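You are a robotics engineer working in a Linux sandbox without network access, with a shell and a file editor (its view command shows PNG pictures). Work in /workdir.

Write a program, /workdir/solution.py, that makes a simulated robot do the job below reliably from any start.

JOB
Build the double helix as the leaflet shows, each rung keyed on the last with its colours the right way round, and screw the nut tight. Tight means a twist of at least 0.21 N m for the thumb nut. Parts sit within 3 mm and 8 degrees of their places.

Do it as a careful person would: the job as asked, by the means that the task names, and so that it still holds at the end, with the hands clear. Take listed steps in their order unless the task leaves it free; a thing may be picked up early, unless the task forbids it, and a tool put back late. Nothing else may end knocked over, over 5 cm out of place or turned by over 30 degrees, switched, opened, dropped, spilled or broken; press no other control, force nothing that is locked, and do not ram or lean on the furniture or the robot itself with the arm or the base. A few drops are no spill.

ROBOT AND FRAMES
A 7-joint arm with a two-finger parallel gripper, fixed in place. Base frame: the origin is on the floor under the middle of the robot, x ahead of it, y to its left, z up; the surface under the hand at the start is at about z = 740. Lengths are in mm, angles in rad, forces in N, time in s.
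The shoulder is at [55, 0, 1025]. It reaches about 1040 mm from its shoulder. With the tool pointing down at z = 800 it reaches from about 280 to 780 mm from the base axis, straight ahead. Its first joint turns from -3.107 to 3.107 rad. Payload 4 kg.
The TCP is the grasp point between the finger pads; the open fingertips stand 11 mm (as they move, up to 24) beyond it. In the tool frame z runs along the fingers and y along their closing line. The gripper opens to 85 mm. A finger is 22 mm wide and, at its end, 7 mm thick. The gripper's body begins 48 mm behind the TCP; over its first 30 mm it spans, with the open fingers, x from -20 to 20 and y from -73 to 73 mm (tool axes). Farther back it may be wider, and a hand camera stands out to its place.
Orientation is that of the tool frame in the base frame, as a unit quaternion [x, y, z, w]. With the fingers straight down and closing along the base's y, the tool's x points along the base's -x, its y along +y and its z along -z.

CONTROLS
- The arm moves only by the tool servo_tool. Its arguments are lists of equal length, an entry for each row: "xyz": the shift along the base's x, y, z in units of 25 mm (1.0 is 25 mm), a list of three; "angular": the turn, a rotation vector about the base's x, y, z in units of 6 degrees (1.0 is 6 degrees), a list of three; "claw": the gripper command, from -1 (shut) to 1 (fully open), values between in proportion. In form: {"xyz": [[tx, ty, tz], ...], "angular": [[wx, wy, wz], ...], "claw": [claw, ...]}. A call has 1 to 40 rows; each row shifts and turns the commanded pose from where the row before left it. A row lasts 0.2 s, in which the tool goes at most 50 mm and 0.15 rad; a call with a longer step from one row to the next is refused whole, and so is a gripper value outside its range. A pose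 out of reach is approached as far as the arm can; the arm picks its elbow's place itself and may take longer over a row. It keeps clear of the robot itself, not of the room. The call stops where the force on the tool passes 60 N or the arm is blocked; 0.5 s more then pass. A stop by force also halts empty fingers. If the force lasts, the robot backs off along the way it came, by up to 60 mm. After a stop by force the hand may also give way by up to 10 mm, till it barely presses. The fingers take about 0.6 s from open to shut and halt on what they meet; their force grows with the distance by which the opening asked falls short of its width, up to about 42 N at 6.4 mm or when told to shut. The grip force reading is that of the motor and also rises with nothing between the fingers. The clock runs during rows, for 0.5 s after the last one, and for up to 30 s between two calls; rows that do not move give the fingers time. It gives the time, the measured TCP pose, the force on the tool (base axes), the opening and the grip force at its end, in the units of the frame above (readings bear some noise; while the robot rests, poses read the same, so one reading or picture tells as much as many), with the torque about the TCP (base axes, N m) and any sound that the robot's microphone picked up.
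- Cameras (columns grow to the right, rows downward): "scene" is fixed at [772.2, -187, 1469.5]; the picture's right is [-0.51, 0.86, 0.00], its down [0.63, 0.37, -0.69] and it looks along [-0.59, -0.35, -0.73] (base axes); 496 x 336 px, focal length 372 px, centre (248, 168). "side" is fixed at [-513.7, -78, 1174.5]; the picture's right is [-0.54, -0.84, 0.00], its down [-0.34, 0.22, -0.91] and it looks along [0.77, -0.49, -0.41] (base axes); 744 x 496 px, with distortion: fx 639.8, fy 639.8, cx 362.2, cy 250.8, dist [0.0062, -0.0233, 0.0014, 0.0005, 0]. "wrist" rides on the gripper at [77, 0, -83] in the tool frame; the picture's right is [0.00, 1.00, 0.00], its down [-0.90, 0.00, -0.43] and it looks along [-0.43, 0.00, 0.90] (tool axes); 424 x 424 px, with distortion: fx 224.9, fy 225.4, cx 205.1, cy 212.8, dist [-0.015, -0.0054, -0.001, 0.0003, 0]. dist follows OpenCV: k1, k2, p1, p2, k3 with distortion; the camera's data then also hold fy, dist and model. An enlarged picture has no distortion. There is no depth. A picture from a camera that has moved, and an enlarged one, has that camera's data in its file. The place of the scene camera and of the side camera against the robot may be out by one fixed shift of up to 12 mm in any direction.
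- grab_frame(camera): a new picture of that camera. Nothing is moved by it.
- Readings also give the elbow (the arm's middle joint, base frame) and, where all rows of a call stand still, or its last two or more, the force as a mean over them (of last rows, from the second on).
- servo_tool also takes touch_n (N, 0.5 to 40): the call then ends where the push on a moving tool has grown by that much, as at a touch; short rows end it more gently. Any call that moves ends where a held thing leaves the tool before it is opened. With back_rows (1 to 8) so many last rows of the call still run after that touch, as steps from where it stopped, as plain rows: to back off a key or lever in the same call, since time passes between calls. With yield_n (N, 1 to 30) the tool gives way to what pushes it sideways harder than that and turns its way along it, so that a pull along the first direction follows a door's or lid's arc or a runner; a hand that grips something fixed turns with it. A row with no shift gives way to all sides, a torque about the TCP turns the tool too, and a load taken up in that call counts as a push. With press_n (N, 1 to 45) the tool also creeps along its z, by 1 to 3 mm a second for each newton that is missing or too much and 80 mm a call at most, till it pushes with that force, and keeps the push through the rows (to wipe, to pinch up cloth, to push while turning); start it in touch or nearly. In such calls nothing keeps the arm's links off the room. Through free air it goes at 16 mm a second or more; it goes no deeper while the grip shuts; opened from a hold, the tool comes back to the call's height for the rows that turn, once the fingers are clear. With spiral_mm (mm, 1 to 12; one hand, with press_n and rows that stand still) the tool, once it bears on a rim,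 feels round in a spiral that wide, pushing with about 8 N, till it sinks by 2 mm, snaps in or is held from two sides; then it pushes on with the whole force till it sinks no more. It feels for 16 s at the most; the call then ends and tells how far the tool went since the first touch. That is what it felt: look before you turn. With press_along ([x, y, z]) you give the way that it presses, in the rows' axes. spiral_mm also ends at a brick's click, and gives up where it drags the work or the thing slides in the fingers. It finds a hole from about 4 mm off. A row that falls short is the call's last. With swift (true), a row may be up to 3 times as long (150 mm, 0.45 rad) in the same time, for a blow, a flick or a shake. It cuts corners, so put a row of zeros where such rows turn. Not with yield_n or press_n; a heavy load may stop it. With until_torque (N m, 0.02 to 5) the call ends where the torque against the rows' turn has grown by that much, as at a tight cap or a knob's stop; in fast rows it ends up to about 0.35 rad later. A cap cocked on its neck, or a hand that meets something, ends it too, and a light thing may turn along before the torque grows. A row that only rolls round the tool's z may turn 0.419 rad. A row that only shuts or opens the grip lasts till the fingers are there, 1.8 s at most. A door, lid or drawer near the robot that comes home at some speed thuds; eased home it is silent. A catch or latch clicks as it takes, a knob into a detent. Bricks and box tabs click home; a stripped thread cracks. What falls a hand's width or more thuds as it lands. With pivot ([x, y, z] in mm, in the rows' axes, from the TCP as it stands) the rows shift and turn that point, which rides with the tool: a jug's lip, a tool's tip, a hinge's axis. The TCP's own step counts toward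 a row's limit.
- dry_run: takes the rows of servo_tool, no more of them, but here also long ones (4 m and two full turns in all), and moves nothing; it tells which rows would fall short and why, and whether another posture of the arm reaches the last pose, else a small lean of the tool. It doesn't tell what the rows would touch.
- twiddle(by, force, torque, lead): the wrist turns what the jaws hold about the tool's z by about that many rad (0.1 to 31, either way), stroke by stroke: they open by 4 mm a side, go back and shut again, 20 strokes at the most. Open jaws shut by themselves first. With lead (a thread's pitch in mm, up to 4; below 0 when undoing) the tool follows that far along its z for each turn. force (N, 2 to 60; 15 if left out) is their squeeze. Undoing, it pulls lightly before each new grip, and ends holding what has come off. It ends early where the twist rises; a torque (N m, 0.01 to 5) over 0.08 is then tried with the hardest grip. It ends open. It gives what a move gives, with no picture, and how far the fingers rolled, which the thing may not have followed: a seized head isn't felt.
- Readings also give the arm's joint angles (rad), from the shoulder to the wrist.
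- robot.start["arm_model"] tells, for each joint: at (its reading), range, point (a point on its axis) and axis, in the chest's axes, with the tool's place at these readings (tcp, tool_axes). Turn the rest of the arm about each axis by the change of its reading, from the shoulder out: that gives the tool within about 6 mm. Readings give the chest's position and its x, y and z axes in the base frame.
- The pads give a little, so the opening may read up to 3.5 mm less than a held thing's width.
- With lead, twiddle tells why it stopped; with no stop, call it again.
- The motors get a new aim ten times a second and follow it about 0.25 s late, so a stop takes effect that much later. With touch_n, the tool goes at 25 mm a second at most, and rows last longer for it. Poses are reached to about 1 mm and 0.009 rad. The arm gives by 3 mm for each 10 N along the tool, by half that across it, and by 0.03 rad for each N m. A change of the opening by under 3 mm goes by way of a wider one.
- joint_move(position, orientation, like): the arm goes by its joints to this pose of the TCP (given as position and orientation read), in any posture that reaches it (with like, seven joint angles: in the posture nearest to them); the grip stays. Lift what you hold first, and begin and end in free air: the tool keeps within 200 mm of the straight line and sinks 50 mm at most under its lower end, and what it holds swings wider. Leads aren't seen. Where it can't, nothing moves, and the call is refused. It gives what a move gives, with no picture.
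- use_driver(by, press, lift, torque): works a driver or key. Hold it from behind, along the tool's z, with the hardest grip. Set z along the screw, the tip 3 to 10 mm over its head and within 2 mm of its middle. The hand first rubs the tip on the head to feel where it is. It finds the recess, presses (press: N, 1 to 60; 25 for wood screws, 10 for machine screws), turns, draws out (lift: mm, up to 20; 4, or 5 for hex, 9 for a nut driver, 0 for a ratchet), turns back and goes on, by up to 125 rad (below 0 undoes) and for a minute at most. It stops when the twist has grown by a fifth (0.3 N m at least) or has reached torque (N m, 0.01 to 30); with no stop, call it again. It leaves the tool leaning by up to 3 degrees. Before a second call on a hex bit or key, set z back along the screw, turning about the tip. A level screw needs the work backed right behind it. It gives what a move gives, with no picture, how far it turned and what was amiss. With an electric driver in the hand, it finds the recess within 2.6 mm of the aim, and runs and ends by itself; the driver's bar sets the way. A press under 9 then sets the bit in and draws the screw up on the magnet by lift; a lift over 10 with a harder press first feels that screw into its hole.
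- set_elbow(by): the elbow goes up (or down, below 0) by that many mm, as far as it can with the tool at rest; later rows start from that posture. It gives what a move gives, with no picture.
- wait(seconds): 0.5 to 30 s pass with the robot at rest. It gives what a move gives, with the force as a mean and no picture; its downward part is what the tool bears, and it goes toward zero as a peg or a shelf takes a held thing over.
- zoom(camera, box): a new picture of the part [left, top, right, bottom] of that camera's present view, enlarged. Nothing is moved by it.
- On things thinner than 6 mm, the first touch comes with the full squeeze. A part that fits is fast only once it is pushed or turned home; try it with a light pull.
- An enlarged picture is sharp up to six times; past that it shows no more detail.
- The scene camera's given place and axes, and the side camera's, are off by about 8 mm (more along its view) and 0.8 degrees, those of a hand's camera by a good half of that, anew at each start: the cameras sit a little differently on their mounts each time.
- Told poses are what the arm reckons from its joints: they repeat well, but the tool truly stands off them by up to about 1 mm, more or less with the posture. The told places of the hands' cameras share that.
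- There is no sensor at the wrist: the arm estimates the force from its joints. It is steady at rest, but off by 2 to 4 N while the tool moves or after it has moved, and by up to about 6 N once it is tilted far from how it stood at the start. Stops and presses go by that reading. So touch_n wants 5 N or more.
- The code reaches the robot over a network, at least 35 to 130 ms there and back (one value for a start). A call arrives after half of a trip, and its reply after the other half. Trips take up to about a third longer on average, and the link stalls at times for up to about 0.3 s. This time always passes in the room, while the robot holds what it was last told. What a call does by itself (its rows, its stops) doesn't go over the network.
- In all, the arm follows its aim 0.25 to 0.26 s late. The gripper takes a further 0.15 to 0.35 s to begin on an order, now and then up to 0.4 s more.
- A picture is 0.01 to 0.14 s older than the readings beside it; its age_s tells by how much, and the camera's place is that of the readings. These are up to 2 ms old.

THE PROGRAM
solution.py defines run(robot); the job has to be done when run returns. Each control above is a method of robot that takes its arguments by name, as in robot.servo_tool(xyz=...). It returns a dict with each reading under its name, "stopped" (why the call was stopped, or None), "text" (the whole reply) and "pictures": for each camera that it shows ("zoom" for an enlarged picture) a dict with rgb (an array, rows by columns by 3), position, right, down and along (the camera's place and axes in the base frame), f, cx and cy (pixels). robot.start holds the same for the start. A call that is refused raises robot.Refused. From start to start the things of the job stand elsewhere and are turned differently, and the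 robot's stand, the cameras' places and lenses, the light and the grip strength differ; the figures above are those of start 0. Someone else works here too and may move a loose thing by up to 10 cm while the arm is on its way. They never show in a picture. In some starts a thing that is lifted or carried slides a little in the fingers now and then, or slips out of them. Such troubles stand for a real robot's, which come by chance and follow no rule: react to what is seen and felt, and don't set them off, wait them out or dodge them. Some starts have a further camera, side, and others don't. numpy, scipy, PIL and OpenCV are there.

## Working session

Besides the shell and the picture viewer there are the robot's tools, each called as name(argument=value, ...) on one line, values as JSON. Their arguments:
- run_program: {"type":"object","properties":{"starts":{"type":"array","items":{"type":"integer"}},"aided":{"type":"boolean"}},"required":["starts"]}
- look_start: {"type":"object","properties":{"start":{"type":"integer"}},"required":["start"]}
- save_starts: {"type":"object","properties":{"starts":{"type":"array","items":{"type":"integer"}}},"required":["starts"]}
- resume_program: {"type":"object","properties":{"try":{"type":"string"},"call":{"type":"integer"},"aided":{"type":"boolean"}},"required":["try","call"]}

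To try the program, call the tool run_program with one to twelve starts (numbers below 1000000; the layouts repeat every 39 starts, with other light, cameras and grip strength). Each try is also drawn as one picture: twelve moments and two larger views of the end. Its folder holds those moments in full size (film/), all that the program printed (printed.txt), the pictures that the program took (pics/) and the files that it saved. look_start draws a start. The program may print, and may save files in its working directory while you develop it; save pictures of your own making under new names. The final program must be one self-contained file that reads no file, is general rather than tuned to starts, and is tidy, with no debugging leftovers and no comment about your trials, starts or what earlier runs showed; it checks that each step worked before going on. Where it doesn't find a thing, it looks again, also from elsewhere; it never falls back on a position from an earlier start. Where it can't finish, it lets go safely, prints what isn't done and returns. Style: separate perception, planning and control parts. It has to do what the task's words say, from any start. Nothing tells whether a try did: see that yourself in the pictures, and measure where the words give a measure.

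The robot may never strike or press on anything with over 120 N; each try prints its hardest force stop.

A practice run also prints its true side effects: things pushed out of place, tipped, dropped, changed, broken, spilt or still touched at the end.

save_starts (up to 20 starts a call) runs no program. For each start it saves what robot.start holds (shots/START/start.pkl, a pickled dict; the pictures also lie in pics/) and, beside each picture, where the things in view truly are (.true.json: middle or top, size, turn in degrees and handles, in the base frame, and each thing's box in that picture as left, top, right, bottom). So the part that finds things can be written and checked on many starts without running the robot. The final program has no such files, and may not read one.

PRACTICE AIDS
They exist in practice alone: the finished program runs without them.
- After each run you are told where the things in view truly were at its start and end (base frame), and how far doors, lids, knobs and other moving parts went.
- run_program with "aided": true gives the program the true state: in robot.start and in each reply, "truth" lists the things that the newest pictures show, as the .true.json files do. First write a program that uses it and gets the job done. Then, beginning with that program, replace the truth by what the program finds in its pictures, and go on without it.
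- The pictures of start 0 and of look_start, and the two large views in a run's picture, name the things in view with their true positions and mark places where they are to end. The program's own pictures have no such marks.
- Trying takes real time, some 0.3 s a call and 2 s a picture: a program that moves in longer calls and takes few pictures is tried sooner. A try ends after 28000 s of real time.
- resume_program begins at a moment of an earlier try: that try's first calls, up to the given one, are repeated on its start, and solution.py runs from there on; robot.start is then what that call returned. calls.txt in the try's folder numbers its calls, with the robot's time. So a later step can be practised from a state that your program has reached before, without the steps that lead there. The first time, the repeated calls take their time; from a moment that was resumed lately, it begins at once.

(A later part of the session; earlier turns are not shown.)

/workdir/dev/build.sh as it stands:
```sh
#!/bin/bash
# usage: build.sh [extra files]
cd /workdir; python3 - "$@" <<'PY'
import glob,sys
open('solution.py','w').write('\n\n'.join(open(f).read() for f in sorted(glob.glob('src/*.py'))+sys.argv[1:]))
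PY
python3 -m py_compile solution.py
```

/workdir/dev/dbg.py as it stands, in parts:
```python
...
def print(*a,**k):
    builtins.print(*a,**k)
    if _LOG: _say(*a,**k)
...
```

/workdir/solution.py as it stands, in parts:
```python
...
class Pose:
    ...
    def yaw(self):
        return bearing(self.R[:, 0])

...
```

run_program(starts=[20,21,22,23,24,25,26,27,28,29,30,31])

```text
start 20: the program ran to its end; ended at 797 s after 521 calls; force stops 0; side effects: none; picture: runs/041_start20/film.png
truly, at the start (base frame, mm): helix stand middle [409.0, -312.0, 847.0], turned 34.0 degrees; red and yellow rung middle [341.0, -123.0, 753.0], turned -66.0 degrees; green and blue rung middle [205.0, -533.0, 753.0], turned 119.0 degrees; red and yellow rung middle [315.0, -402.0, 753.0], turned -41.0 degrees; green and blue rung middle [525.0, 27.0, 753.0], turned 169.0 degrees; green and blue rung middle [199.0, -269.0, 753.0], turned -66.0 degrees; red and yellow rung middle [513.0, -214.0, 752.0], turned -36.0 degrees; green and blue rung middle [127.0, -373.0, 753.0], turned 172.0 degrees; red and yellow rung middle [283.0, -478.0, 753.0], turned -36.0 degrees; red and yellow rung middle [582.0, -111.0, 753.0], turned -47.0 degrees; green and blue rung middle [441.0, -56.0, 753.0], turned -64.0 degrees; thumb nut middle [698.0, -163.0, 749.0], turned -92.0 degrees; helix leaflet middle [648.0, -489.0, 873.0], turned -119.0 degrees
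truly, at the end (base frame, mm): helix stand middle [409.0, -312.0, 847.0], turned 34.0 degrees; red and yellow rung middle [409.0, -312.0, 778.0], turned 34.0 degrees; green and blue rung middle [408.0, -312.0, 931.0], turned 177.0 degrees; red and yellow rung middle [409.0, -311.0, 812.0], turned -73.0 degrees; green and blue rung middle [409.0, -312.0, 880.0], turned -110.0 degrees; green and blue rung middle [409.0, -312.0, 829.0], turned -38.0 degrees; red and yellow rung middle [409.0, -311.0, 863.0], turned -146.0 degrees; green and blue rung middle [409.0, -311.0, 846.0], turned -2.0 degrees; red and yellow rung middle [409.0, -311.0, 897.0], turned 106.0 degrees; red and yellow rung middle [408.0, -312.0, 914.0], turned -38.0 degrees; green and blue rung middle [409.0, -312.0, 795.0], turned 70.0 degrees; thumb nut middle [409.0, -312.0, 949.0], turned -166.0 degrees; helix leaflet middle [648.0, -489.0, 873.0], turned -119.0 degrees
Setback: the red and yellow rung has slid in the fingers.
Done: all rungs sit in their places and the nut is tight.

start 21: the program ran to its end; ended at 834 s after 506 calls; force stops 0; side effects: none; picture: runs/041_start21/film.png
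truly, at the start (base frame, mm): helix stand middle [125.0, -600.0, 847.0], turned 96.0 degrees; red and yellow rung middle [244.0, -442.0, 753.0], turned -107.0 degrees; green and blue rung middle [-204.0, -541.0, 752.0], turned -93.0 degrees; red and yellow rung middle [-17.0, -662.0, 753.0], turned -86.0 degrees; green and blue rung middle [459.0, -468.0, 752.0], turned 96.0 degrees; green and blue rung middle [-8.0, -448.0, 753.0], turned -110.0 degrees; red and yellow rung middle [267.0, -682.0, 753.0], turned -91.0 degrees; green and blue rung middle [-125.0, -469.0, 753.0], turned 90.0 degrees; red and yellow rung middle [-108.0, -618.0, 753.0], turned -98.0 degrees; red and yellow rung middle [352.0, -613.0, 753.0], turned -89.0 degrees; green and blue rung middle [371.0, -439.0, 753.0], turned -98.0 degrees; thumb nut middle [466.0, -619.0, 749.0], turned 55.0 degrees
truly, at the end (base frame, mm): helix stand middle [125.0, -600.0, 847.0], turned 96.0 degrees; red and yellow rung middle [124.0, -600.0, 778.0], turned 96.0 degrees; green and blue rung middle [124.0, -600.0, 931.0], turned -121.0 degrees; red and yellow rung middle [124.0, -600.0, 914.0], turned 23.0 degrees; green and blue rung middle [124.0, -600.0, 846.0], turned 60.0 degrees; green and blue rung middle [125.0, -601.0, 829.0], turned 24.0 degrees; red and yellow rung middle [125.0, -600.0, 812.0], turned -12.0 degrees; green and blue rung middle [125.0, -601.0, 880.0], turned -49.0 degrees; red and yellow rung middle [125.0, -600.0, 897.0], turned 167.0 degrees; red and yellow rung middle [124.0, -600.0, 863.0], turned -85.0 degrees; green and blue rung middle [125.0, -600.0, 795.0], turned 132.0 degrees; thumb nut middle [125.0, -600.0, 949.0], turned -44.0 degrees; helix leaflet middle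 [169.0, -901.0, 873.0], turned -169.0 degrees
Done: all rungs sit in their places and the nut is tight.

start 22: the program ran to its end; ended at 838 s after 543 calls; force stops 0; side effects: none; picture: runs/041_start22/film.png
truly, at the start (base frame, mm): helix stand middle [444.0, -347.0, 847.0], turned -147.0 degrees; red and yellow rung middle [335.0, -220.0, 753.0], turned -31.0 degrees; green and blue rung middle [219.0, -541.0, 752.0], turned 160.0 degrees; red and yellow rung middle [333.0, -425.0, 752.0], turned 146.0 degrees; green and blue rung middle [554.0, -13.0, 753.0], turned 135.0 degrees; green and blue rung middle [266.0, -288.0, 753.0], turned -17.0 degrees; red and yellow rung middle [506.0, -206.0, 753.0], turned 133.0 degrees; green and blue rung middle [143.0, -387.0, 753.0], turned -166.0 degrees; red and yellow rung middle [299.0, -496.0, 753.0], turned -46.0 degrees; red and yellow rung middle [582.0, -165.0, 753.0], turned -40.0 degrees; green and blue rung middle [401.0, -110.0, 753.0], turned -74.0 degrees; thumb nut middle [700.0, -199.0, 749.0], turned -163.0 degrees
truly, at the end (base frame, mm): helix stand middle [444.0, -347.0, 847.0], turned -147.0 degrees; red and yellow rung middle [444.0, -347.0, 812.0], turned 105.0 degrees; green and blue rung middle [444.0, -348.0, 931.0], turned -4.0 degrees; red and yellow rung middle [445.0, -347.0, 778.0], turned -148.0 degrees; green and blue rung middle [444.0, -348.0, 846.0], turned 176.0 degrees; green and blue rung middle [445.0, -348.0, 795.0], turned -112.0 degrees; red and yellow rung middle [444.0, -348.0, 897.0], turned -76.0 degrees; green and blue rung middle [444.0, -348.0, 880.0], turned 69.0 degrees; red and yellow rung middle [444.0, -348.0, 914.0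], turned 140.0 degrees; red and yellow rung middle [445.0, -347.0, 863.0], turned 32.0 degrees; green and blue rung middle [444.0, -348.0, 829.0], turned 140.0 degrees; thumb nut middle [444.0, -347.0, 949.0], turned 121.0 degrees; helix leaflet middle [599.0, -581.0, 873.0], turned -128.0 degrees
Setback: the fingers have closed: the red and yellow rung is out of them.
Done: all rungs sit in their places and the nut is tight.

start 23: the program ran to its end; ended at 850 s after 559 calls; force stops 0; side effects: none; picture: runs/041_start23/film.png
truly, at the start (base frame, mm): helix stand middle [167.0, -567.0, 847.0], turned -109.0 degrees; red and yellow rung middle [306.0, -358.0, 753.0], turned -91.0 degrees; green and blue rung middle [-148.0, -406.0, 752.0], turned 36.0 degrees; red and yellow rung middle [35.0, -597.0, 753.0], turned -91.0 degrees; green and blue rung middle [477.0, -499.0, 753.0], turned 87.0 degrees; green and blue rung middle [85.0, -386.0, 753.0], turned -110.0 degrees; red and yellow rung middle [311.0, -550.0, 753.0], turned 92.0 degrees; green and blue rung middle [-26.0, -386.0, 753.0], turned 101.0 degrees; red and yellow rung middle [-52.0, -556.0, 753.0], turned -81.0 degrees; red and yellow rung middle [391.0, -538.0, 753.0], turned -81.0 degrees; green and blue rung middle [405.0, -400.0, 753.0], turned -96.0 degrees; thumb nut middle [544.0, -494.0, 749.0], turned 91.0 degrees
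truly, at the end (base frame, mm): helix stand middle [157.0, -562.0, 847.0], turned -118.0 degrees; red and yellow rung middle [157.0, -562.0, 812.0], turned 134.0 degrees; green and blue rung middle [157.0, -562.0, 846.0], turned -154.0 degrees; red and yellow rung middle [157.0, -562.0, 778.0], turned -119.0 degrees; green and blue rung middle [157.0, -562.0, 880.0], turned 97.0 degrees; green and blue rung middle [157.0, -562.0, 829.0], turned 170.0 degrees; red and yellow rung middle [156.0, -562.0, 863.0], turned 62.0 degrees; green and blue rung middle [157.0, -562.0, 795.0], turned -82.0 degrees; red and yellow rung middle [156.0, -562.0, 914.0], turned 170.0 degrees; red and yellow rung middle [157.0, -562.0, 897.0], turned -47.0 degrees; green and blue rung middle [156.0, -562.0, 931.0], turned 26.0 degrees; thumb nut middle [157.0, -562.0, 949.0], turned 29.0 degrees; helix leaflet middle [132.0, -823.0, 873.0], turned 169.0 degrees
Setback: the blue and green rung has slid in the fingers.
Done: all rungs sit in their places and the nut is tight.

start 24: the program ran to its end; ended at 771 s after 498 calls; force stops 0; side effects: none; picture: runs/041_start24/film.png
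truly, at the start (base frame, mm): helix stand middle [71.0, -298.0, 847.0], turned -150.0 degrees; red and yellow rung middle [210.0, -336.0, 753.0], turned -88.0 degrees; green and blue rung middle [-230.0, -360.0, 752.0], turned -90.0 degrees; red and yellow rung middle [68.0, -564.0, 752.0], turned -46.0 degrees; green and blue rung middle [409.0, -412.0, 753.0], turned 127.0 degrees; green and blue rung middle [-71.0, -335.0, 753.0], turned -83.0 degrees; red and yellow rung middle [189.0, -498.0, 753.0], turned 66.0 degrees; green and blue rung middle [-153.0, -354.0, 753.0], turned 89.0 degrees; red and yellow rung middle [-51.0, -554.0, 753.0], turned -106.0 degrees; red and yellow rung middle [310.0, -520.0, 753.0], turned -82.0 degrees; green and blue rung middle [309.0, -347.0, 753.0], turned -97.0 degrees; thumb nut middle [424.0, -566.0, 749.0], turned -11.0 degrees
truly, at the end (base frame, mm): helix stand middle [71.0, -298.0, 847.0], turned -150.0 degrees; red and yellow rung middle [71.0, -298.0, 778.0], turned -150.0 degrees; green and blue rung middle [71.0, -298.0, 931.0], turned -7.0 degrees; red and yellow rung middle [71.0, -298.0, 863.0], turned 29.0 degrees; green and blue rung middle [71.0, -298.0, 829.0], turned 138.0 degrees; green and blue rung middle [71.0, -297.0, 795.0], turned -114.0 degrees; red and yellow rung middle [71.0, -298.0, 812.0], turned 102.0 degrees; green and blue rung middle [71.0, -298.0, 880.0], turned 66.0 degrees; red and yellow rung middle [71.0, -298.0, 897.0], turned -79.0 degrees; red and yellow rung middle [71.0, -298.0, 914.0], turned 137.0 degrees; green and blue rung middle [71.0, -298.0, 846.0], turned 174.0 degrees; thumb nut middle [71.0, -298.0, 949.0], turned -99.0 degrees
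Setback: the red and yellow rung has slid in the fingers.
Done: all rungs sit in their places and the nut is tight.

start 25: the program ran to its end; ended at 781 s after 503 calls; force stops 0; side effects: none; picture: runs/041_start25/film.png
truly, at the start (base frame, mm): helix stand middle [132.0, -541.0, 847.0], turned -179.0 degrees; red and yellow rung middle [268.0, -519.0, 753.0], turned -90.0 degrees; green and blue rung middle [-184.0, -521.0, 753.0], turned 83.0 degrees; red and yellow rung middle [3.0, -679.0, 753.0], turned -78.0 degrees; green and blue rung middle [442.0, -444.0, 753.0], turned 90.0 degrees; green and blue rung middle [-10.0, -510.0, 753.0], turned -97.0 degrees; red and yellow rung middle [195.0, -695.0, 752.0], turned 86.0 degrees; green and blue rung middle [-94.0, -417.0, 753.0], turned 88.0 degrees; red and yellow rung middle [-99.0, -657.0, 753.0], turned -117.0 degrees; red and yellow rung middle [324.0, -671.0, 753.0], turned -119.0 degrees; green and blue rung middle [370.0, -440.0, 753.0], turned -83.0 degrees; thumb nut middle [442.0, -558.0, 749.0], turned -129.0 degrees
truly, at the end (base frame, mm): helix stand middle [132.0, -541.0, 847.0], turned -179.0 degrees; red and yellow rung middle [133.0, -542.0, 812.0], turned 73.0 degrees; green and blue rung middle [132.0, -542.0, 829.0], turned 109.0 degrees; red and yellow rung middle [133.0, -542.0, 863.0], turned 0.0 degrees; green and blue rung middle [133.0, -542.0, 931.0], turned -36.0 degrees; green and blue rung middle [132.0, -542.0, 795.0], turned -143.0 degrees; red and yellow rung middle [133.0, -542.0, 914.0], turned 108.0 degrees; green and blue rung middle [133.0, -541.0, 880.0], turned 36.0 degrees; red and yellow rung middle [132.0, -542.0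, 897.0], turned -108.0 degrees; red and yellow rung middle [132.0, -542.0, 778.0], turned -179.0 degrees; green and blue rung middle [132.0, -542.0, 846.0], turned 145.0 degrees; thumb nut middle [132.0, -541.0, 949.0], turned 135.0 degrees; helix leaflet middle [166.0, -869.0, 873.0], turned -179.0 degrees
Done: all rungs sit in their places and the nut is tight.

start 26: the program ran to its end; ended at 1054 s after 656 calls; force stops 0; side effects: none; picture: runs/041_start26/film.png
truly, at the start (base frame, mm): helix stand middle [157.0, -394.0, 847.0], turned 100.0 degrees; red and yellow rung middle [296.0, -350.0, 753.0], turned -86.0 degrees; green and blue rung middle [-138.0, -429.0, 752.0], turned -89.0 degrees; red and yellow rung middle [113.0, -551.0, 753.0], turned -76.0 degrees; green and blue rung middle [482.0, -499.0, 753.0], turned 77.0 degrees; green and blue rung middle [32.0, -377.0, 753.0], turned -85.0 degrees; red and yellow rung middle [291.0, -549.0, 753.0], turned 83.0 degrees; green and blue rung middle [-51.0, -393.0, 753.0], turned 83.0 degrees; red and yellow rung middle [-45.0, -570.0, 753.0], turned -78.0 degrees; red and yellow rung middle [374.0, -540.0, 753.0], turned -106.0 degrees; green and blue rung middle [387.0, -362.0, 753.0], turned -68.0 degrees; thumb nut middle [508.0, -637.0, 749.0], turned -44.0 degrees
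truly, at the end (base frame, mm): helix stand middle [157.0, -394.0, 847.0], turned 100.0 degrees; red and yellow rung middle [157.0, -394.0, 812.0], turned -8.0 degrees; green and blue rung middle [157.0, -394.0, 829.0], turned 27.0 degrees; red and yellow rung middle [157.0, -394.0, 914.0], turned 27.0 degrees; green and blue rung middle [157.0, -394.0, 795.0], turned 136.0 degrees; green and blue rung middle [158.0, -394.0, 931.0], turned -117.0 degrees; red and yellow rung middle [157.0, -394.0, 863.0], turned -80.0 degrees; green and blue rung middle [157.0, -394.0, 846.0], turned 63.0 degrees; red and yellow rung middle [158.0, -394.0, 897.0], turned 172.0 degrees; red and yellow rung middle [157.0, -394.0, 778.0], turned 100.0 degrees; green and blue rung middle [157.0, -394.0, 880.0], turned -44.0 degrees; thumb nut middle [157.0, -394.0, 949.0], turned -47.0 degrees
Setback: the fingers have closed: the blue and green rung is out of them.
Setback: the fingers have closed: the green and blue rung is out of them.
Setback: the fingers have closed: the green and blue rung is out of them.
Setback: the fingers have closed: the red and yellow rung is out of them.
Done: all rungs sit in their places and the nut is tight.

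start 27: the program ran to its end; ended at 702 s after 450 calls; force stops 0; side effects: none; picture: runs/041_start27/film.png
truly, at the start (base frame, mm): helix stand middle [5.0, -333.0, 847.0], turned -99.0 degrees; red and yellow rung middle [156.0, -324.0, 753.0], turned -98.0 degrees; green and blue rung middle [-303.0, -469.0, 752.0], turned 151.0 degrees; red and yellow rung middle [3.0, -535.0, 753.0], turned -120.0 degrees; green and blue rung middle [379.0, -446.0, 753.0], turned 109.0 degrees; green and blue rung middle [-123.0, -302.0, 753.0], turned -86.0 degrees; red and yellow rung middle [124.0, -500.0, 752.0], turned 104.0 degrees; green and blue rung middle [-204.0, -341.0, 753.0], turned 97.0 degrees; red and yellow rung middle [-171.0, -500.0, 753.0], turned -94.0 degrees; red and yellow rung middle [244.0, -492.0, 753.0], turned -82.0 degrees; green and blue rung middle [271.0, -333.0, 753.0], turned -116.0 degrees; thumb nut middle [352.0, -614.0, 749.0], turned -71.0 degrees; helix leaflet middle [82.0, -728.0, 873.0], turned -178.0 degrees
truly, at the end (base frame, mm): helix stand middle [5.0, -333.0, 847.0], turned -99.0 degrees; red and yellow rung middle [4.0, -332.0, 778.0], turned -99.0 degrees; green and blue rung middle [4.0, -333.0, 880.0], turned 117.0 degrees; red and yellow rung middle [5.0, -332.0, 812.0], turned 153.0 degrees; green and blue rung middle [5.0, -333.0, 931.0], turned 44.0 degrees; green and blue rung middle [4.0, -333.0, 795.0], turned -63.0 degrees; red and yellow rung middle [4.0, -333.0, 863.0], turned 81.0 degrees; green and blue rung middle [4.0, -333.0, 829.0], turned -171.0 degrees; red and yellow rung middle [4.0, -332.0, 897.0], turned -27.0 degrees; red and yellow rung middle [5.0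, -333.0, 914.0], turned -171.0 degrees; green and blue rung middle [4.0, -332.0, 846.0], turned -135.0 degrees; thumb nut middle [5.0, -333.0, 949.0], turned 140.0 degrees
Done: all rungs sit in their places and the nut is tight.

start 28: the program ran to its end; ended at 1503 s after 956 calls; force stops 0; side effects: none; picture: runs/041_start28/film.png
truly, at the start (base frame, mm): helix stand middle [504.0, -329.0, 847.0], turned -102.0 degrees; red and yellow rung middle [538.0, -161.0, 753.0], turned -50.0 degrees; green and blue rung middle [185.0, -460.0, 752.0], turned 140.0 degrees; red and yellow rung middle [430.0, -458.0, 753.0], turned -51.0 degrees; green and blue rung middle [643.0, -50.0, 753.0], turned 136.0 degrees; green and blue rung middle [340.0, -360.0, 753.0], turned -43.0 degrees; red and yellow rung middle [669.0, -299.0, 753.0], turned 141.0 degrees; green and blue rung middle [254.0, -416.0, 753.0], turned 143.0 degrees; red and yellow rung middle [407.0, -563.0, 753.0], turned -62.0 degrees; red and yellow rung middle [718.0, -247.0, 753.0], turned -46.0 degrees; green and blue rung middle [601.0, -124.0, 753.0], turned -52.0 degrees; thumb nut middle [704.0, -27.0, 749.0], turned 25.0 degrees; helix leaflet middle [697.0, -531.0, 873.0], turned -135.0 degrees
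truly, at the end (base frame, mm): helix stand middle [504.0, -329.0, 847.0], turned -103.0 degrees; red and yellow rung middle [504.0, -330.0, 812.0], turned 149.0 degrees; green and blue rung middle [504.0, -330.0, 846.0], turned -140.0 degrees; red and yellow rung middle [503.0, -330.0, 914.0], turned -176.0 degrees; green and blue rung middle [504.0, -330.0, 880.0], turned 112.0 degrees; green and blue rung middle [503.0, -330.0, 931.0], turned 40.0 degrees; red and yellow rung middle [504.0, -330.0, 778.0], turned -103.0 degrees; green and blue rung middle [504.0, -329.0, 795.0], turned -67.0 degrees; red and yellow rung middle [504.0, -330.0, 897.0], turned -31.0 degrees; red and yellow rung middle [504.0, -329.0, 863.0], turned 77.0 degrees; green and blue rung middle [504.0, -330.0, 829.0], turned -175.0 degrees; thumb nut middle [504.0, -329.0, 949.0], turned -88.0 degrees; helix leaflet middle [697.0, -531.0, 873.0], turned -135.0 degrees
Setback: the red and yellow rung is not as it was seen.
Done: all rungs sit in their places and the nut is tight.

start 29: the program ran to its end; ended at 800 s after 483 calls; force stops 0; side effects: none; picture: runs/041_start29/film.png
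truly, at the start (base frame, mm): helix stand middle [180.0, -425.0, 847.0], turned -175.0 degrees; red and yellow rung middle [300.0, -442.0, 753.0], turned -97.0 degrees; green and blue rung middle [-146.0, -542.0, 752.0], turned 37.0 degrees; red and yellow rung middle [48.0, -607.0, 753.0], turned -89.0 degrees; green and blue rung middle [502.0, -464.0, 753.0], turned 119.0 degrees; green and blue rung middle [28.0, -412.0, 752.0], turned -86.0 degrees; red and yellow rung middle [224.0, -642.0, 753.0], turned 90.0 degrees; green and blue rung middle [-42.0, -440.0, 753.0], turned 88.0 degrees; red and yellow rung middle [-21.0, -629.0, 753.0], turned -87.0 degrees; red and yellow rung middle [336.0, -648.0, 753.0], turned -103.0 degrees; green and blue rung middle [370.0, -465.0, 753.0], turned -92.0 degrees; thumb nut middle [478.0, -596.0, 749.0], turned 120.0 degrees
truly, at the end (base frame, mm): helix stand middle [180.0, -425.0, 847.0], turned -174.0 degrees; red and yellow rung middle [180.0, -426.0, 897.0], turned -103.0 degrees; green and blue rung middle [180.0, -426.0, 880.0], turned 41.0 degrees; red and yellow rung middle [180.0, -425.0, 914.0], turned 113.0 degrees; green and blue rung middle [180.0, -426.0, 795.0], turned -138.0 degrees; green and blue rung middle [181.0, -425.0, 846.0], turned 150.0 degrees; red and yellow rung middle [180.0, -426.0, 778.0], turned -175.0 degrees; green and blue rung middle [180.0, -425.0, 829.0], turned 114.0 degrees; red and yellow rung middle [181.0, -425.0, 863.0], turned 5.0 degrees; red and yellow rung middle [180.0, -426.0, 812.0], turned 77.0 degrees; green and blue rung middle [181.0, -425.0, 931.0], turned -31.0 degrees; thumb nut middle [180.0, -425.0, 949.0], turned 41.0 degrees
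Done: all rungs sit in their places and the nut is tight.

start 30: the program ran to its end; ended at 842 s after 511 calls; force stops 0; side effects: none; picture: runs/041_start30/film.png
truly, at the start (base frame, mm): helix stand middle [523.0, -434.0, 847.0], turned -56.0 degrees; red and yellow rung middle [507.0, -217.0, 753.0], turned -52.0 degrees; green and blue rung middle [299.0, -633.0, 752.0], turned -71.0 degrees; red and yellow rung middle [476.0, -571.0, 753.0], turned -46.0 degrees; green and blue rung middle [652.0, -97.0, 753.0], turned 127.0 degrees; green and blue rung middle [362.0, -361.0, 753.0], turned -43.0 degrees; red and yellow rung middle [648.0, -381.0, 753.0], turned 136.0 degrees; green and blue rung middle [319.0, -449.0, 753.0], turned 107.0 degrees; red and yellow rung middle [397.0, -589.0, 753.0], turned -51.0 degrees; red and yellow rung middle [707.0, -302.0, 753.0], turned -48.0 degrees; green and blue rung middle [565.0, -159.0, 753.0], turned -48.0 degrees; thumb nut middle [814.0, -341.0, 749.0], turned -4.0 degrees
truly, at the end (base frame, mm): helix stand middle [523.0, -434.0, 847.0], turned -55.0 degrees; red and yellow rung middle [524.0, -434.0, 863.0], turned 124.0 degrees; green and blue rung middle [523.0, -434.0, 846.0], turned -92.0 degrees; red and yellow rung middle [523.0, -434.0, 778.0], turned -56.0 degrees; green and blue rung middle [523.0, -434.0, 829.0], turned -128.0 degrees; green and blue rung middle [524.0, -434.0, 931.0], turned 88.0 degrees; red and yellow rung middle [523.0, -434.0, 812.0], turned -163.0 degrees; green and blue rung middle [524.0, -434.0, 795.0], turned -20.0 degrees; red and yellow rung middle [523.0, -434.0, 897.0], turned 16.0 degrees; red and yellow rung middle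 [523.0, -434.0, 914.0], turned -128.0 degrees; green and blue rung middle [524.0, -434.0, 880.0], turned 160.0 degrees; thumb nut middle [523.0, -434.0, 949.0], turned 174.0 degrees; helix leaflet middle [694.0, -625.0, 873.0], turned -131.0 degrees
Done: all rungs sit in their places and the nut is tight.

start 31: the program ran to its end; ended at 800 s after 514 calls; force stops 0; side effects: none; picture: runs/041_start31/film.png
truly, at the start (base frame, mm): helix stand middle [206.0, -453.0, 847.0], turned -3.0 degrees; red and yellow rung middle [324.0, -421.0, 753.0], turned -85.0 degrees; green and blue rung middle [-83.0, -458.0, 753.0], turned 90.0 degrees; red and yellow rung middle [87.0, -594.0, 753.0], turned -93.0 degrees; green and blue rung middle [544.0, -419.0, 753.0], turned 89.0 degrees; green and blue rung middle [86.0, -418.0, 753.0], turned -97.0 degrees; red and yellow rung middle [339.0, -569.0, 753.0], turned 79.0 degrees; green and blue rung middle [-3.0, -433.0, 753.0], turned 69.0 degrees; red and yellow rung middle [-12.0, -692.0, 753.0], turned -88.0 degrees; red and yellow rung middle [460.0, -615.0, 753.0], turned -75.0 degrees; green and blue rung middle [436.0, -443.0, 753.0], turned -118.0 degrees; thumb nut middle [540.0, -558.0, 749.0], turned -108.0 degrees
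truly, at the end (base frame, mm): helix stand middle [205.0, -453.0, 847.0], turned -3.0 degrees; red and yellow rung middle [206.0, -453.0, 778.0], turned -3.0 degrees; green and blue rung middle [206.0, -453.0, 931.0], turned 141.0 degrees; red and yellow rung middle [205.0, -453.0, 812.0], turned -111.0 degrees; green and blue rung middle [205.0, -453.0, 829.0], turned -75.0 degrees; green and blue rung middle [206.0, -453.0, 795.0], turned 33.0 degrees; red and yellow rung middle [205.0, -453.0, 914.0], turned -75.0 degrees; green and blue rung middle [206.0, -453.0, 880.0], turned -147.0 degrees; red and yellow rung middle [206.0, -453.0, 863.0], turned 177.0 degrees; red and yellow rung middle [206.0, -453.0, 897.0], turned 69.0 degrees; green and blue rung middle [206.0, -453.0, 846.0], turned -38.0 degrees; thumb nut middle [205.0, -453.0, 949.0], turned 159.0 degrees
Done: all rungs sit in their places and the nut is tight.
```

```bash
cd /workdir && md5sum solution.py && cat > dev/judge.py <<'E'
import sys,math
KIND='RGRGGRGRRG'; FLIP={2,3,4,7,9}
for line in sys.stdin:
    if not line.strip(): continue
    name,stand,*parts=[p.split() for p in line.split(';')]
    sx,sy,syaw=map(float,stand); worst=[0,0]; ok=True; levels=set()
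    for kind,x,y,z,*yaw in parts:
        worst[0]=max(worst[0],math.hypot(float(x)-sx,float(y)-sy))
        if kind=='N': ok&=float(z)==949; continue
        k=(float(z)-778)/17; ok&=k==int(k) and KIND[int(k)]==kind; levels.add(k)
        worst[1]=max(worst[1],abs((float(yaw[0])-syaw-36*k-180*(k in FLIP)+180)%360-180))
    print(name[0],'OK' if ok and len(levels)==10 and worst[0]<3 and worst[1]<8 else 'BAD','%.1f mm %.0f deg'%tuple(worst))
E
python dev/judge.py <<'E'
20;409 -312 34;R 409 -312 778 34;G 408 -312 931 177;R 409 -311 812 -73;G 409 -312 880 -110;G 409 -312 829 -38;R 409 -311 863 -146;G 409 -311 846 -2;R 409 -311 897 106;R 408 -312 914 -38;G 409 -312 795 70;N 409 -312 949
21;125 -600 96;R 124 -600 778 96;G 124 -600 931 -121;R 124 -600 914 23;G 124 -600 846 60;G 125 -601 829 24;R 125 -600 812 -12;G 125 -601 880 -49;R 125 -600 897 167;R 124 -600 863 -85;G 125 -600 795 132;N 125 -600 949
22;444 -347 -147;R 444 -347 812 105;G 444 -348 931 -4;R 445 -347 778 -148;G 444 -348 846 176;G 445 -348 795 -112;R 444 -348 897 -76;G 444 -348 880 69;R 444 -348 914 140;R 445 -347 863 32;G 444 -348 829 140;N 444 -347 949
23;157 -562 -118;R 157 -562 812 134;G 157 -562 846 -154;R 157 -562 778 -119;G 157 -562 880 97;G 157 -562 829 170;R 156 -562 863 62;G 157 -562 795 -82;R 156 -562 914 170;R 157 -562 897 -47;G 156 -562 931 26;N 157 -562 949
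24;71 -298 -150;R 71 -298 778 -150;G 71 -298 931 -7;R 71 -298 863 29;G 71 -298 829 138;G 71 -297 795 -114;R 71 -298 812 102;G 71 -298 880 66;R 71 -298 897 -79;R 71 -298 914 137;G 71 -298 846 174;N 71 -298 949
25;132 -541 -179;R 133 -542 812 73;G 132 -542 829 109;R 133 -542 863 0;G 133 -542 931 -36;G 132 -542 795 -143;R 133 -542 914 108;G 133 -541 880 36;R 132 -542 897 -108;R 132 -542 778 -179;G 132 -542 846 145;N 132 -541 949
26;157 -394 100;R 157 -394 812 -8;G 157 -394 829 27;R 157 -394 914 27;G 157 -394 795 136;G 158 -394 931 -117;R 157 -394 863 -80;G 157 -394 846 63;R 158 -394 897 172;R 157 -394 778 100;G 157 -394 880 -44;N 157 -394 949
27;5 -333 -99;R 4 -332 778 -99;G 4 -333 880 117;R 5 -332 812 153;G 5 -333 931 44;G 4 -333 795 -63;R 4 -333 863 81;G 4 -333 829 -171;R 4 -332 897 -27;R 5 -333 914 -171;G 4 -332 846 -135;N 5 -333 949
28;504 -329 -103;R 504 -330 812 149;G 504 -330 846 -140;R 503 -330 914 -176;G 504 -330 880 112;G 503 -330 931 40;R 504 -330 778 -103;G 504 -329 795 -67;R 504 -330 897 -31;R 504 -329 863 77;G 504 -330 829 -175;N 504 -329 949
29;180 -425 -174;R 180 -426 897 -103;G 180 -426 880 41;R 180 -425 914 113;G 180 -426 795 -138;G 181 -425 846 150;R 180 -426 778 -175;G 180 -425 829 114;R 181 -425 863 5;R 180 -426 812 77;G 181 -425 931 -31;N 180 -425 949
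30;523 -434 -55;R 524 -434 863 124;G 523 -434 846 -92;R 523 -434 778 -56;G 523 -434 829 -128;G 524 -434 931 88;R 523 -434 812 -163;G 524 -434 795 -20;R 523 -434 897 16;R 523 -434 914 -128;G 524 -434 880 160;N 523 -434 949
31;205 -453 -3;R 206 -453 778 -3;G 206 -453 931 141;R 205 -453 812 -111;G 205 -453 829 -75;G 206 -453 795 33;R 205 -453 914 -75;G 206 -453 880 -147;R 206 -453 863 177;R 206 -453 897 69;G 206 -453 846 -38;N 205 -453 949
E
ls runs/041_start28; grep -v "servo_tool\|zoom\|wait\|grab_frame" runs/041_start28/calls.txt | head -20
```

```text
58eabda138b2650f2233e2bab3212fdf  solution.py
20 OK 1.0 mm 1 deg
21 OK 1.0 mm 1 deg
22 OK 1.4 mm 1 deg
23 OK 1.0 mm 1 deg
24 OK 1.0 mm 1 deg
25 OK 1.4 mm 1 deg
26 OK 1.0 mm 1 deg
27 OK 1.4 mm 1 deg
28 OK 1.4 mm 1 deg
29 OK 1.0 mm 1 deg
30 OK 1.0 mm 1 deg
31 OK 1.0 mm 1 deg
calls.txt
film
film.png
pics
printed.txt
solution.py
365 572.1 s joint_move
462 708.7 s joint_move
943 1313.6 s twiddle
946 1373.1 s twiddle
949 1433.5 s twiddle
952 1488.6 s twiddle
955 1501.5 s twiddle
```

View /workdir/runs/041_start28/film.png

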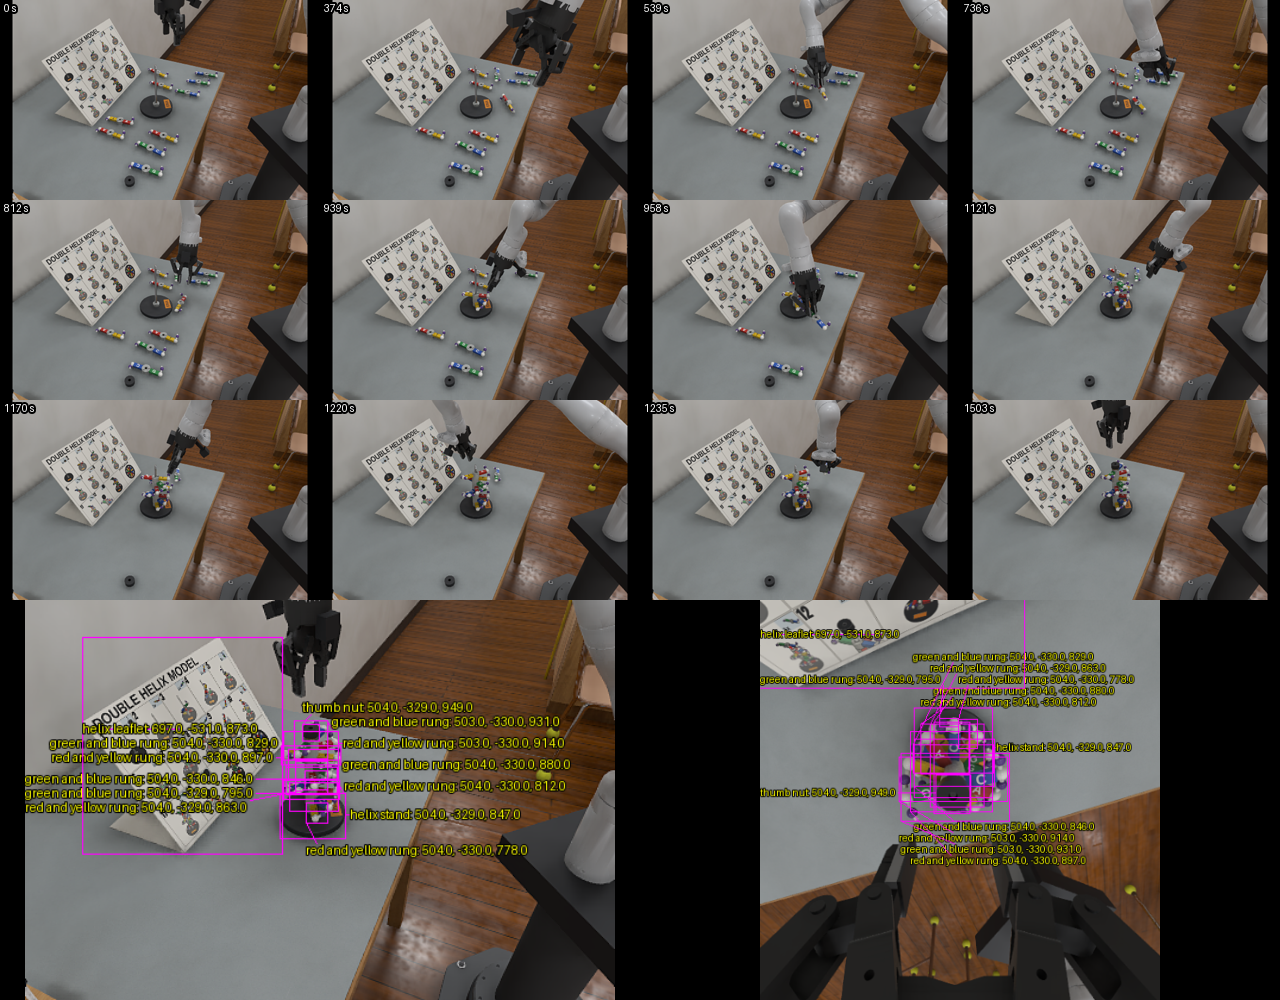

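View /workdir/runs/041_start23/film.png

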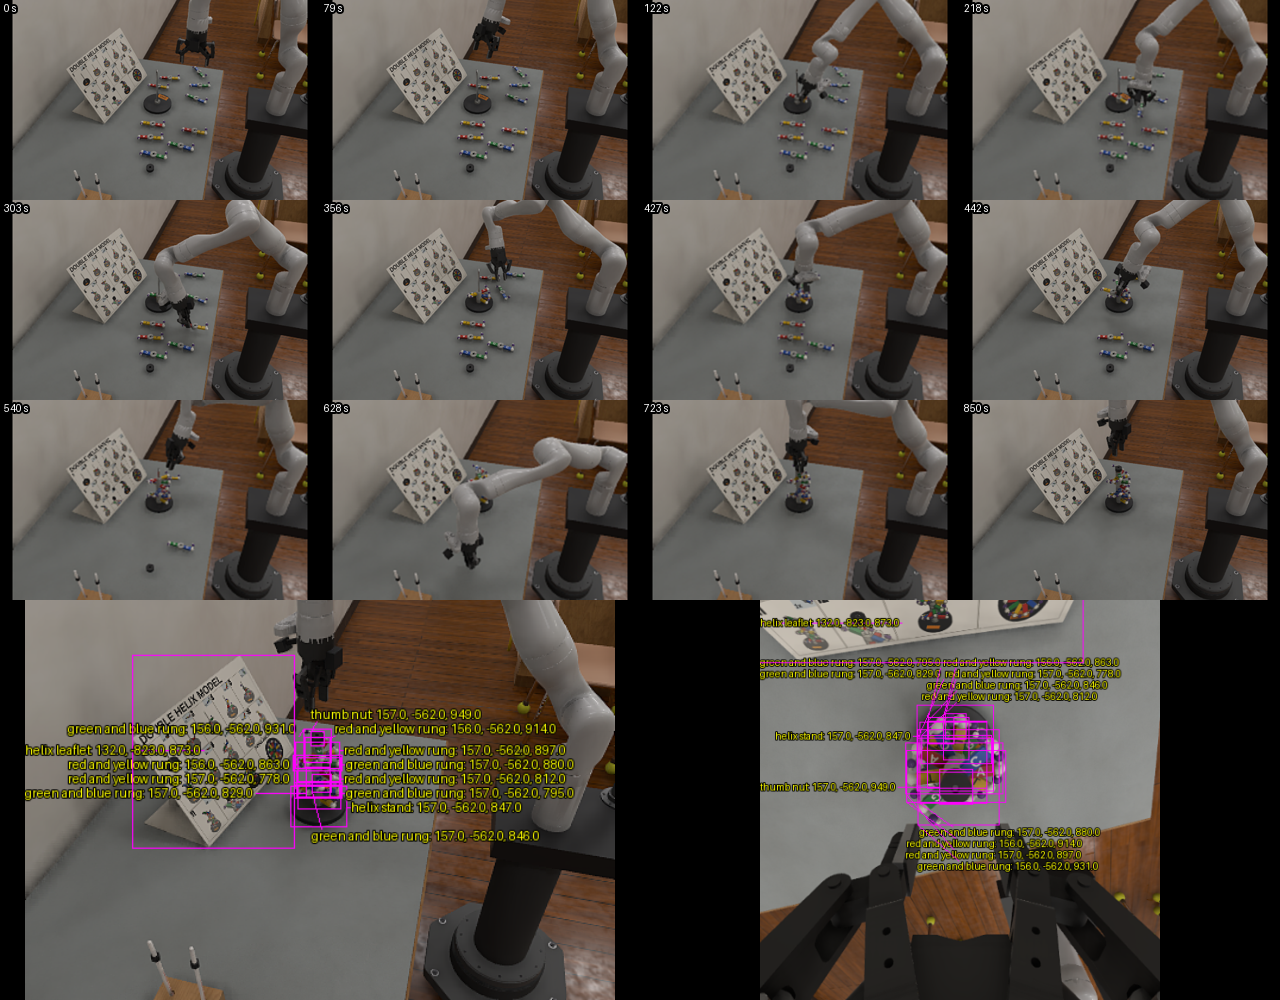

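```bash
cd /workdir && dev/build.sh dev/dbg.py
```

```text
(no output)
```

run_program(starts=[28,23])

```text
start 28: the program ran to its end; ended at 889 s after 526 calls; force stops 0; side effects: none; picture: runs/042_start28/film.png
truly, at the start (base frame, mm): helix stand middle [504.0, -329.0, 847.0], turned -102.0 degrees; red and yellow rung middle [538.0, -161.0, 753.0], turned -50.0 degrees; green and blue rung middle [185.0, -460.0, 752.0], turned 140.0 degrees; red and yellow rung middle [430.0, -458.0, 753.0], turned -51.0 degrees; green and blue rung middle [643.0, -50.0, 753.0], turned 136.0 degrees; green and blue rung middle [340.0, -360.0, 753.0], turned -43.0 degrees; red and yellow rung middle [669.0, -299.0, 753.0], turned 141.0 degrees; green and blue rung middle [254.0, -416.0, 753.0], turned 143.0 degrees; red and yellow rung middle [407.0, -563.0, 753.0], turned -62.0 degrees; red and yellow rung middle [718.0, -247.0, 753.0], turned -46.0 degrees; green and blue rung middle [601.0, -124.0, 753.0], turned -52.0 degrees; thumb nut middle [704.0, -27.0, 749.0], turned 25.0 degrees; helix leaflet middle [697.0, -531.0, 873.0], turned -135.0 degrees
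truly, at the end (base frame, mm): helix stand middle [503.0, -329.0, 847.0], turned -102.0 degrees; red and yellow rung middle [503.0, -329.0, 812.0], turned 149.0 degrees; green and blue rung middle [503.0, -329.0, 846.0], turned -140.0 degrees; red and yellow rung middle [503.0, -329.0, 914.0], turned -177.0 degrees; green and blue rung middle [503.0, -329.0, 880.0], turned 114.0 degrees; green and blue rung middle [503.0, -329.0, 931.0], turned 41.0 degrees; red and yellow rung middle [503.0, -329.0, 778.0], turned -103.0 degrees; green and blue rung middle [503.0, -329.0, 795.0], turned -67.0 degrees; red and yellow rung middle [503.0, -329.0, 897.0], turned -32.0 degrees; red and yellow rung middle [503.0, -329.0, 863.0], turned 77.0 degrees; green and blue rung middle [503.0, -329.0, 829.0], turned -175.0 degrees; thumb nut middle [503.0, -329.0, 949.0], turned -88.0 degrees; helix leaflet middle [697.0, -531.0, 873.0], turned -135.0 degrees
Setback: the red and yellow rung is not as it was seen.
Done: all rungs sit in their places and the nut is tight.

start 23: the program ran to its end; ended at 764 s after 476 calls; force stops 0; side effects: none; picture: runs/042_start23/film.png
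truly, at the start (base frame, mm): helix stand middle [167.0, -567.0, 847.0], turned -109.0 degrees; red and yellow rung middle [306.0, -358.0, 753.0], turned -91.0 degrees; green and blue rung middle [-148.0, -406.0, 752.0], turned 36.0 degrees; red and yellow rung middle [35.0, -597.0, 753.0], turned -91.0 degrees; green and blue rung middle [477.0, -499.0, 753.0], turned 87.0 degrees; green and blue rung middle [85.0, -386.0, 753.0], turned -110.0 degrees; red and yellow rung middle [311.0, -550.0, 753.0], turned 92.0 degrees; green and blue rung middle [-26.0, -386.0, 753.0], turned 101.0 degrees; red and yellow rung middle [-52.0, -556.0, 753.0], turned -81.0 degrees; red and yellow rung middle [391.0, -538.0, 753.0], turned -81.0 degrees; green and blue rung middle [405.0, -400.0, 753.0], turned -96.0 degrees; thumb nut middle [544.0, -494.0, 749.0], turned 91.0 degrees
truly, at the end (base frame, mm): helix stand middle [167.0, -567.0, 847.0], turned -109.0 degrees; red and yellow rung middle [167.0, -568.0, 812.0], turned 143.0 degrees; green and blue rung middle [167.0, -568.0, 829.0], turned 179.0 degrees; red and yellow rung middle [167.0, -568.0, 778.0], turned -110.0 degrees; green and blue rung middle [167.0, -568.0, 880.0], turned 106.0 degrees; green and blue rung middle [167.0, -568.0, 931.0], turned 34.0 degrees; red and yellow rung middle [167.0, -567.0, 863.0], turned 71.0 degrees; green and blue rung middle [167.0, -568.0, 795.0], turned -73.0 degrees; red and yellow rung middle [167.0, -567.0, 914.0], turned 178.0 degrees; red and yellow rung middle [167.0, -568.0, 897.0], turned -38.0 degrees; green and blue rung middle [167.0, -568.0, 846.0], turned -145.0 degrees; thumb nut middle [167.0, -567.0, 949.0], turned 16.0 degrees; helix leaflet middle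 [132.0, -823.0, 873.0], turned 169.0 degrees
Done: all rungs sit in their places and the nut is tight.
```

```bash
cd /workdir && cp final_v1.py solution.py && grep -n "^level\|^put\|Setback\|^shut\|all round\|measure\|held" runs/042_start28/trace.txt | head -40 | cut -c1-170; cat dev/sheet.py; ls runs/041_start28/pics | head -8; ls runs/041_start28/pics | wc -l; cat runs/041_start28/pics/$(ls runs/041_start28/pics | grep json | sed -n 30p)
```

```text
5:#3 nut #4 measure measure nut 0.94 <0.3 0.1 0.2|-0.0 0.1 -3.6> 0.00
23:level 0 red <668.0 -299.4 739.8|0.0 0.0 141.3>
28:#20 neighbours #21 measure measure red 0.92 <0.3 0.1 0.2|0.1 -0.0 0.0> 1.00
29:shut t90 <642.9 -278.4 768.9|0.2 20.0 140.8> e[ 0.  -0.3  0.2] F[0.1, -1.0, 0.3] o14.0 j[-0.7  1.  -0.5  1.5  1.   0.6  2.1]  
30:#22 held held 0.92 <-21.2 0.3 38.7|-0.6 19.9 -0.4>
34:#27 held held 0.89 <-21.3 -0.0 38.4|0.1 20.0 0.1>
36:#29 held held 0.91 <-21.3 0.2 38.4|-0.3 19.9 0.0>
38:#30 held held 0.92 <-21.2 0.3 38.6|-0.4 20.0 -0.0>
41:#31 held held 0.76 <-21.3 0.1 38.5|-0.1 19.9 0.0>
42:#32 held held 0.79 <-21.2 0.2 38.8|-0.3 20.0 0.0>
45:level 1 blue <252.5 -415.9 739.9|0.0 0.0 144.0>
49:#38 neighbours #39 measure measure green 0.94 <-0.4 -0.1 0.3|-0.1 -0.1 -0.0> 1.00
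50:shut t140 <280.0 -436.0 768.8|0.2 20.1 -36.8> e[ 0.3  0.2 -0.2] F[1.0, -0.8, 0.0] o14.0 j[-1.1  1.  -0.1  1.3  0.2  1.2  0.2]  
51:#40 held held 0.83 <-21.6 -0.0 39.0|-0.6 20.0 -0.2>
54:#43 held held 0.87 <-21.0 0.1 38.8|-0.4 20.2 -0.1>
57:#45 held held 0.88 <-20.8 -0.2 38.3|-0.5 20.1 -0.0>
59:#46 held held 0.90 <-20.9 0.3 38.4|-0.6 20.2 -0.1>
62:#47 held held 0.76 <-21.0 0.1 38.3|0.1 20.3 -0.1>
63:#48 held held 0.81 <-20.5 -0.1 38.0|0.4 20.4 0.0>
66:level 2 red <536.7 -161.5 739.8|0.0 0.0 -48.8>
70:#54 neighbours #55 measure measure red 0.98 <0.4 0.0 0.3|0.1 0.0 0.0> 0.98
71:shut t187 <558.4 -186.4 769.2|0.2 20.1 -49.8> e[-0.2 -0.5  0.3] F[0.4, 0.2, 0.8] o14.0 j[-0.5  1.1 -0.2  1.1 -0.   1.3 -0.4]  
72:#56 held held 0.87 <-21.1 0.1 38.3|-0.6 20.0 0.0>
76:#61 held held 0.88 <-20.6 -0.1 39.0|-0.5 20.2 0.1>
79:#63 held held 0.89 <-20.5 0.2 38.6|-0.5 20.1 -0.1>
81:#64 held held 0.91 <-20.6 0.2 38.6|-0.3 20.2 -0.0>
84:#65 held held 0.74 <-20.5 0.5 38.7|-0.7 20.1 -0.1>
85:#66 held held 0.74 <-20.5 0.1 38.5|-0.4 20.3 -0.0>
88:level 3 green <600.8 -123.9 740.1|0.0 0.0 -51.8>
93:#74 neighbours #75 measure measure green 0.97 <0.2 0.0 0.3|0.1 0.1 0.1> 0.98
94:shut t234 <621.3 -149.3 768.8|-0.0 19.8 -51.8> e[-0.2  0.9 -0.1] F[0.7, -0.6, 0.1] o14.0 j[-0.5  1.2 -0.4  0.9  0.1  1.4 -0.7]  
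95:#76 held held 0.87 <-20.8 -0.1 38.0|-0.0 19.9 -0.1>
99:#81 held held 0.92 <-20.6 0.0 38.2|-0.3 19.8 0.0>
102:#83 held held 0.93 <-20.7 0.4 38.3|-0.3 19.9 0.1>
104:#84 held held 0.94 <-20.7 0.3 37.7|-0.3 19.9 -0.1>
107:#85 held held 0.69 <-20.4 0.3 38.1|-0.4 20.0 0.0>
108:#86 held held 0.74 <-20.4 0.0 38.0|-0.6 20.0 0.0>
111:level 4 blue <183.6 -459.5 739.9|0.0 0.0 140.0>
114:#90 neighbours #91 measure measure green 0.91 <-0.3 -0.0 0.1|-0.1 -0.1 0.1> 0.98
115:shut t277 <209.6 -480.7 769.0|-0.0 19.9 -40.1> e[0.1 0.4 0.1] F[0.2, -0.7, 0.6] o14.0 j[-1.4  1.  -0.4  1.3  0.5  1.3  0.2]  
import sys
from PIL import Image
out=sys.argv[1]; cols=int(sys.argv[2]); w=int(sys.argv[3]); fs=sys.argv[4:]
ims=[Image.open(f).convert('RGB') for f in fs]
ims=[i.resize((w,int(i.height*w/i.width)),Image.LANCZOS) for i in ims]
h=max(i.height for i in ims)
W=Image.new('RGB',(w*cols,h*((len(ims)+cols-1)//cols)))
for k,i in enumerate(ims): W.paste(i,((k%cols)*w,(k//cols)*h))
W.save(out)
000_scene.json
000_scene.png
000_side.json
000_side.png
000_wrist.json
000_wrist.png
001_scene.json
001_scene.png
734
{"position": [759.1, 363.5, 1402.5], "right": [-0.9297, 0.3683, 0.0], "down": [0.24, 0.6057, -0.7586], "along": [-0.2794, -0.7053, -0.6515], "f": 389.0, "cx": 248.0, "cy": 168.0, "age_s": 0.031}
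```

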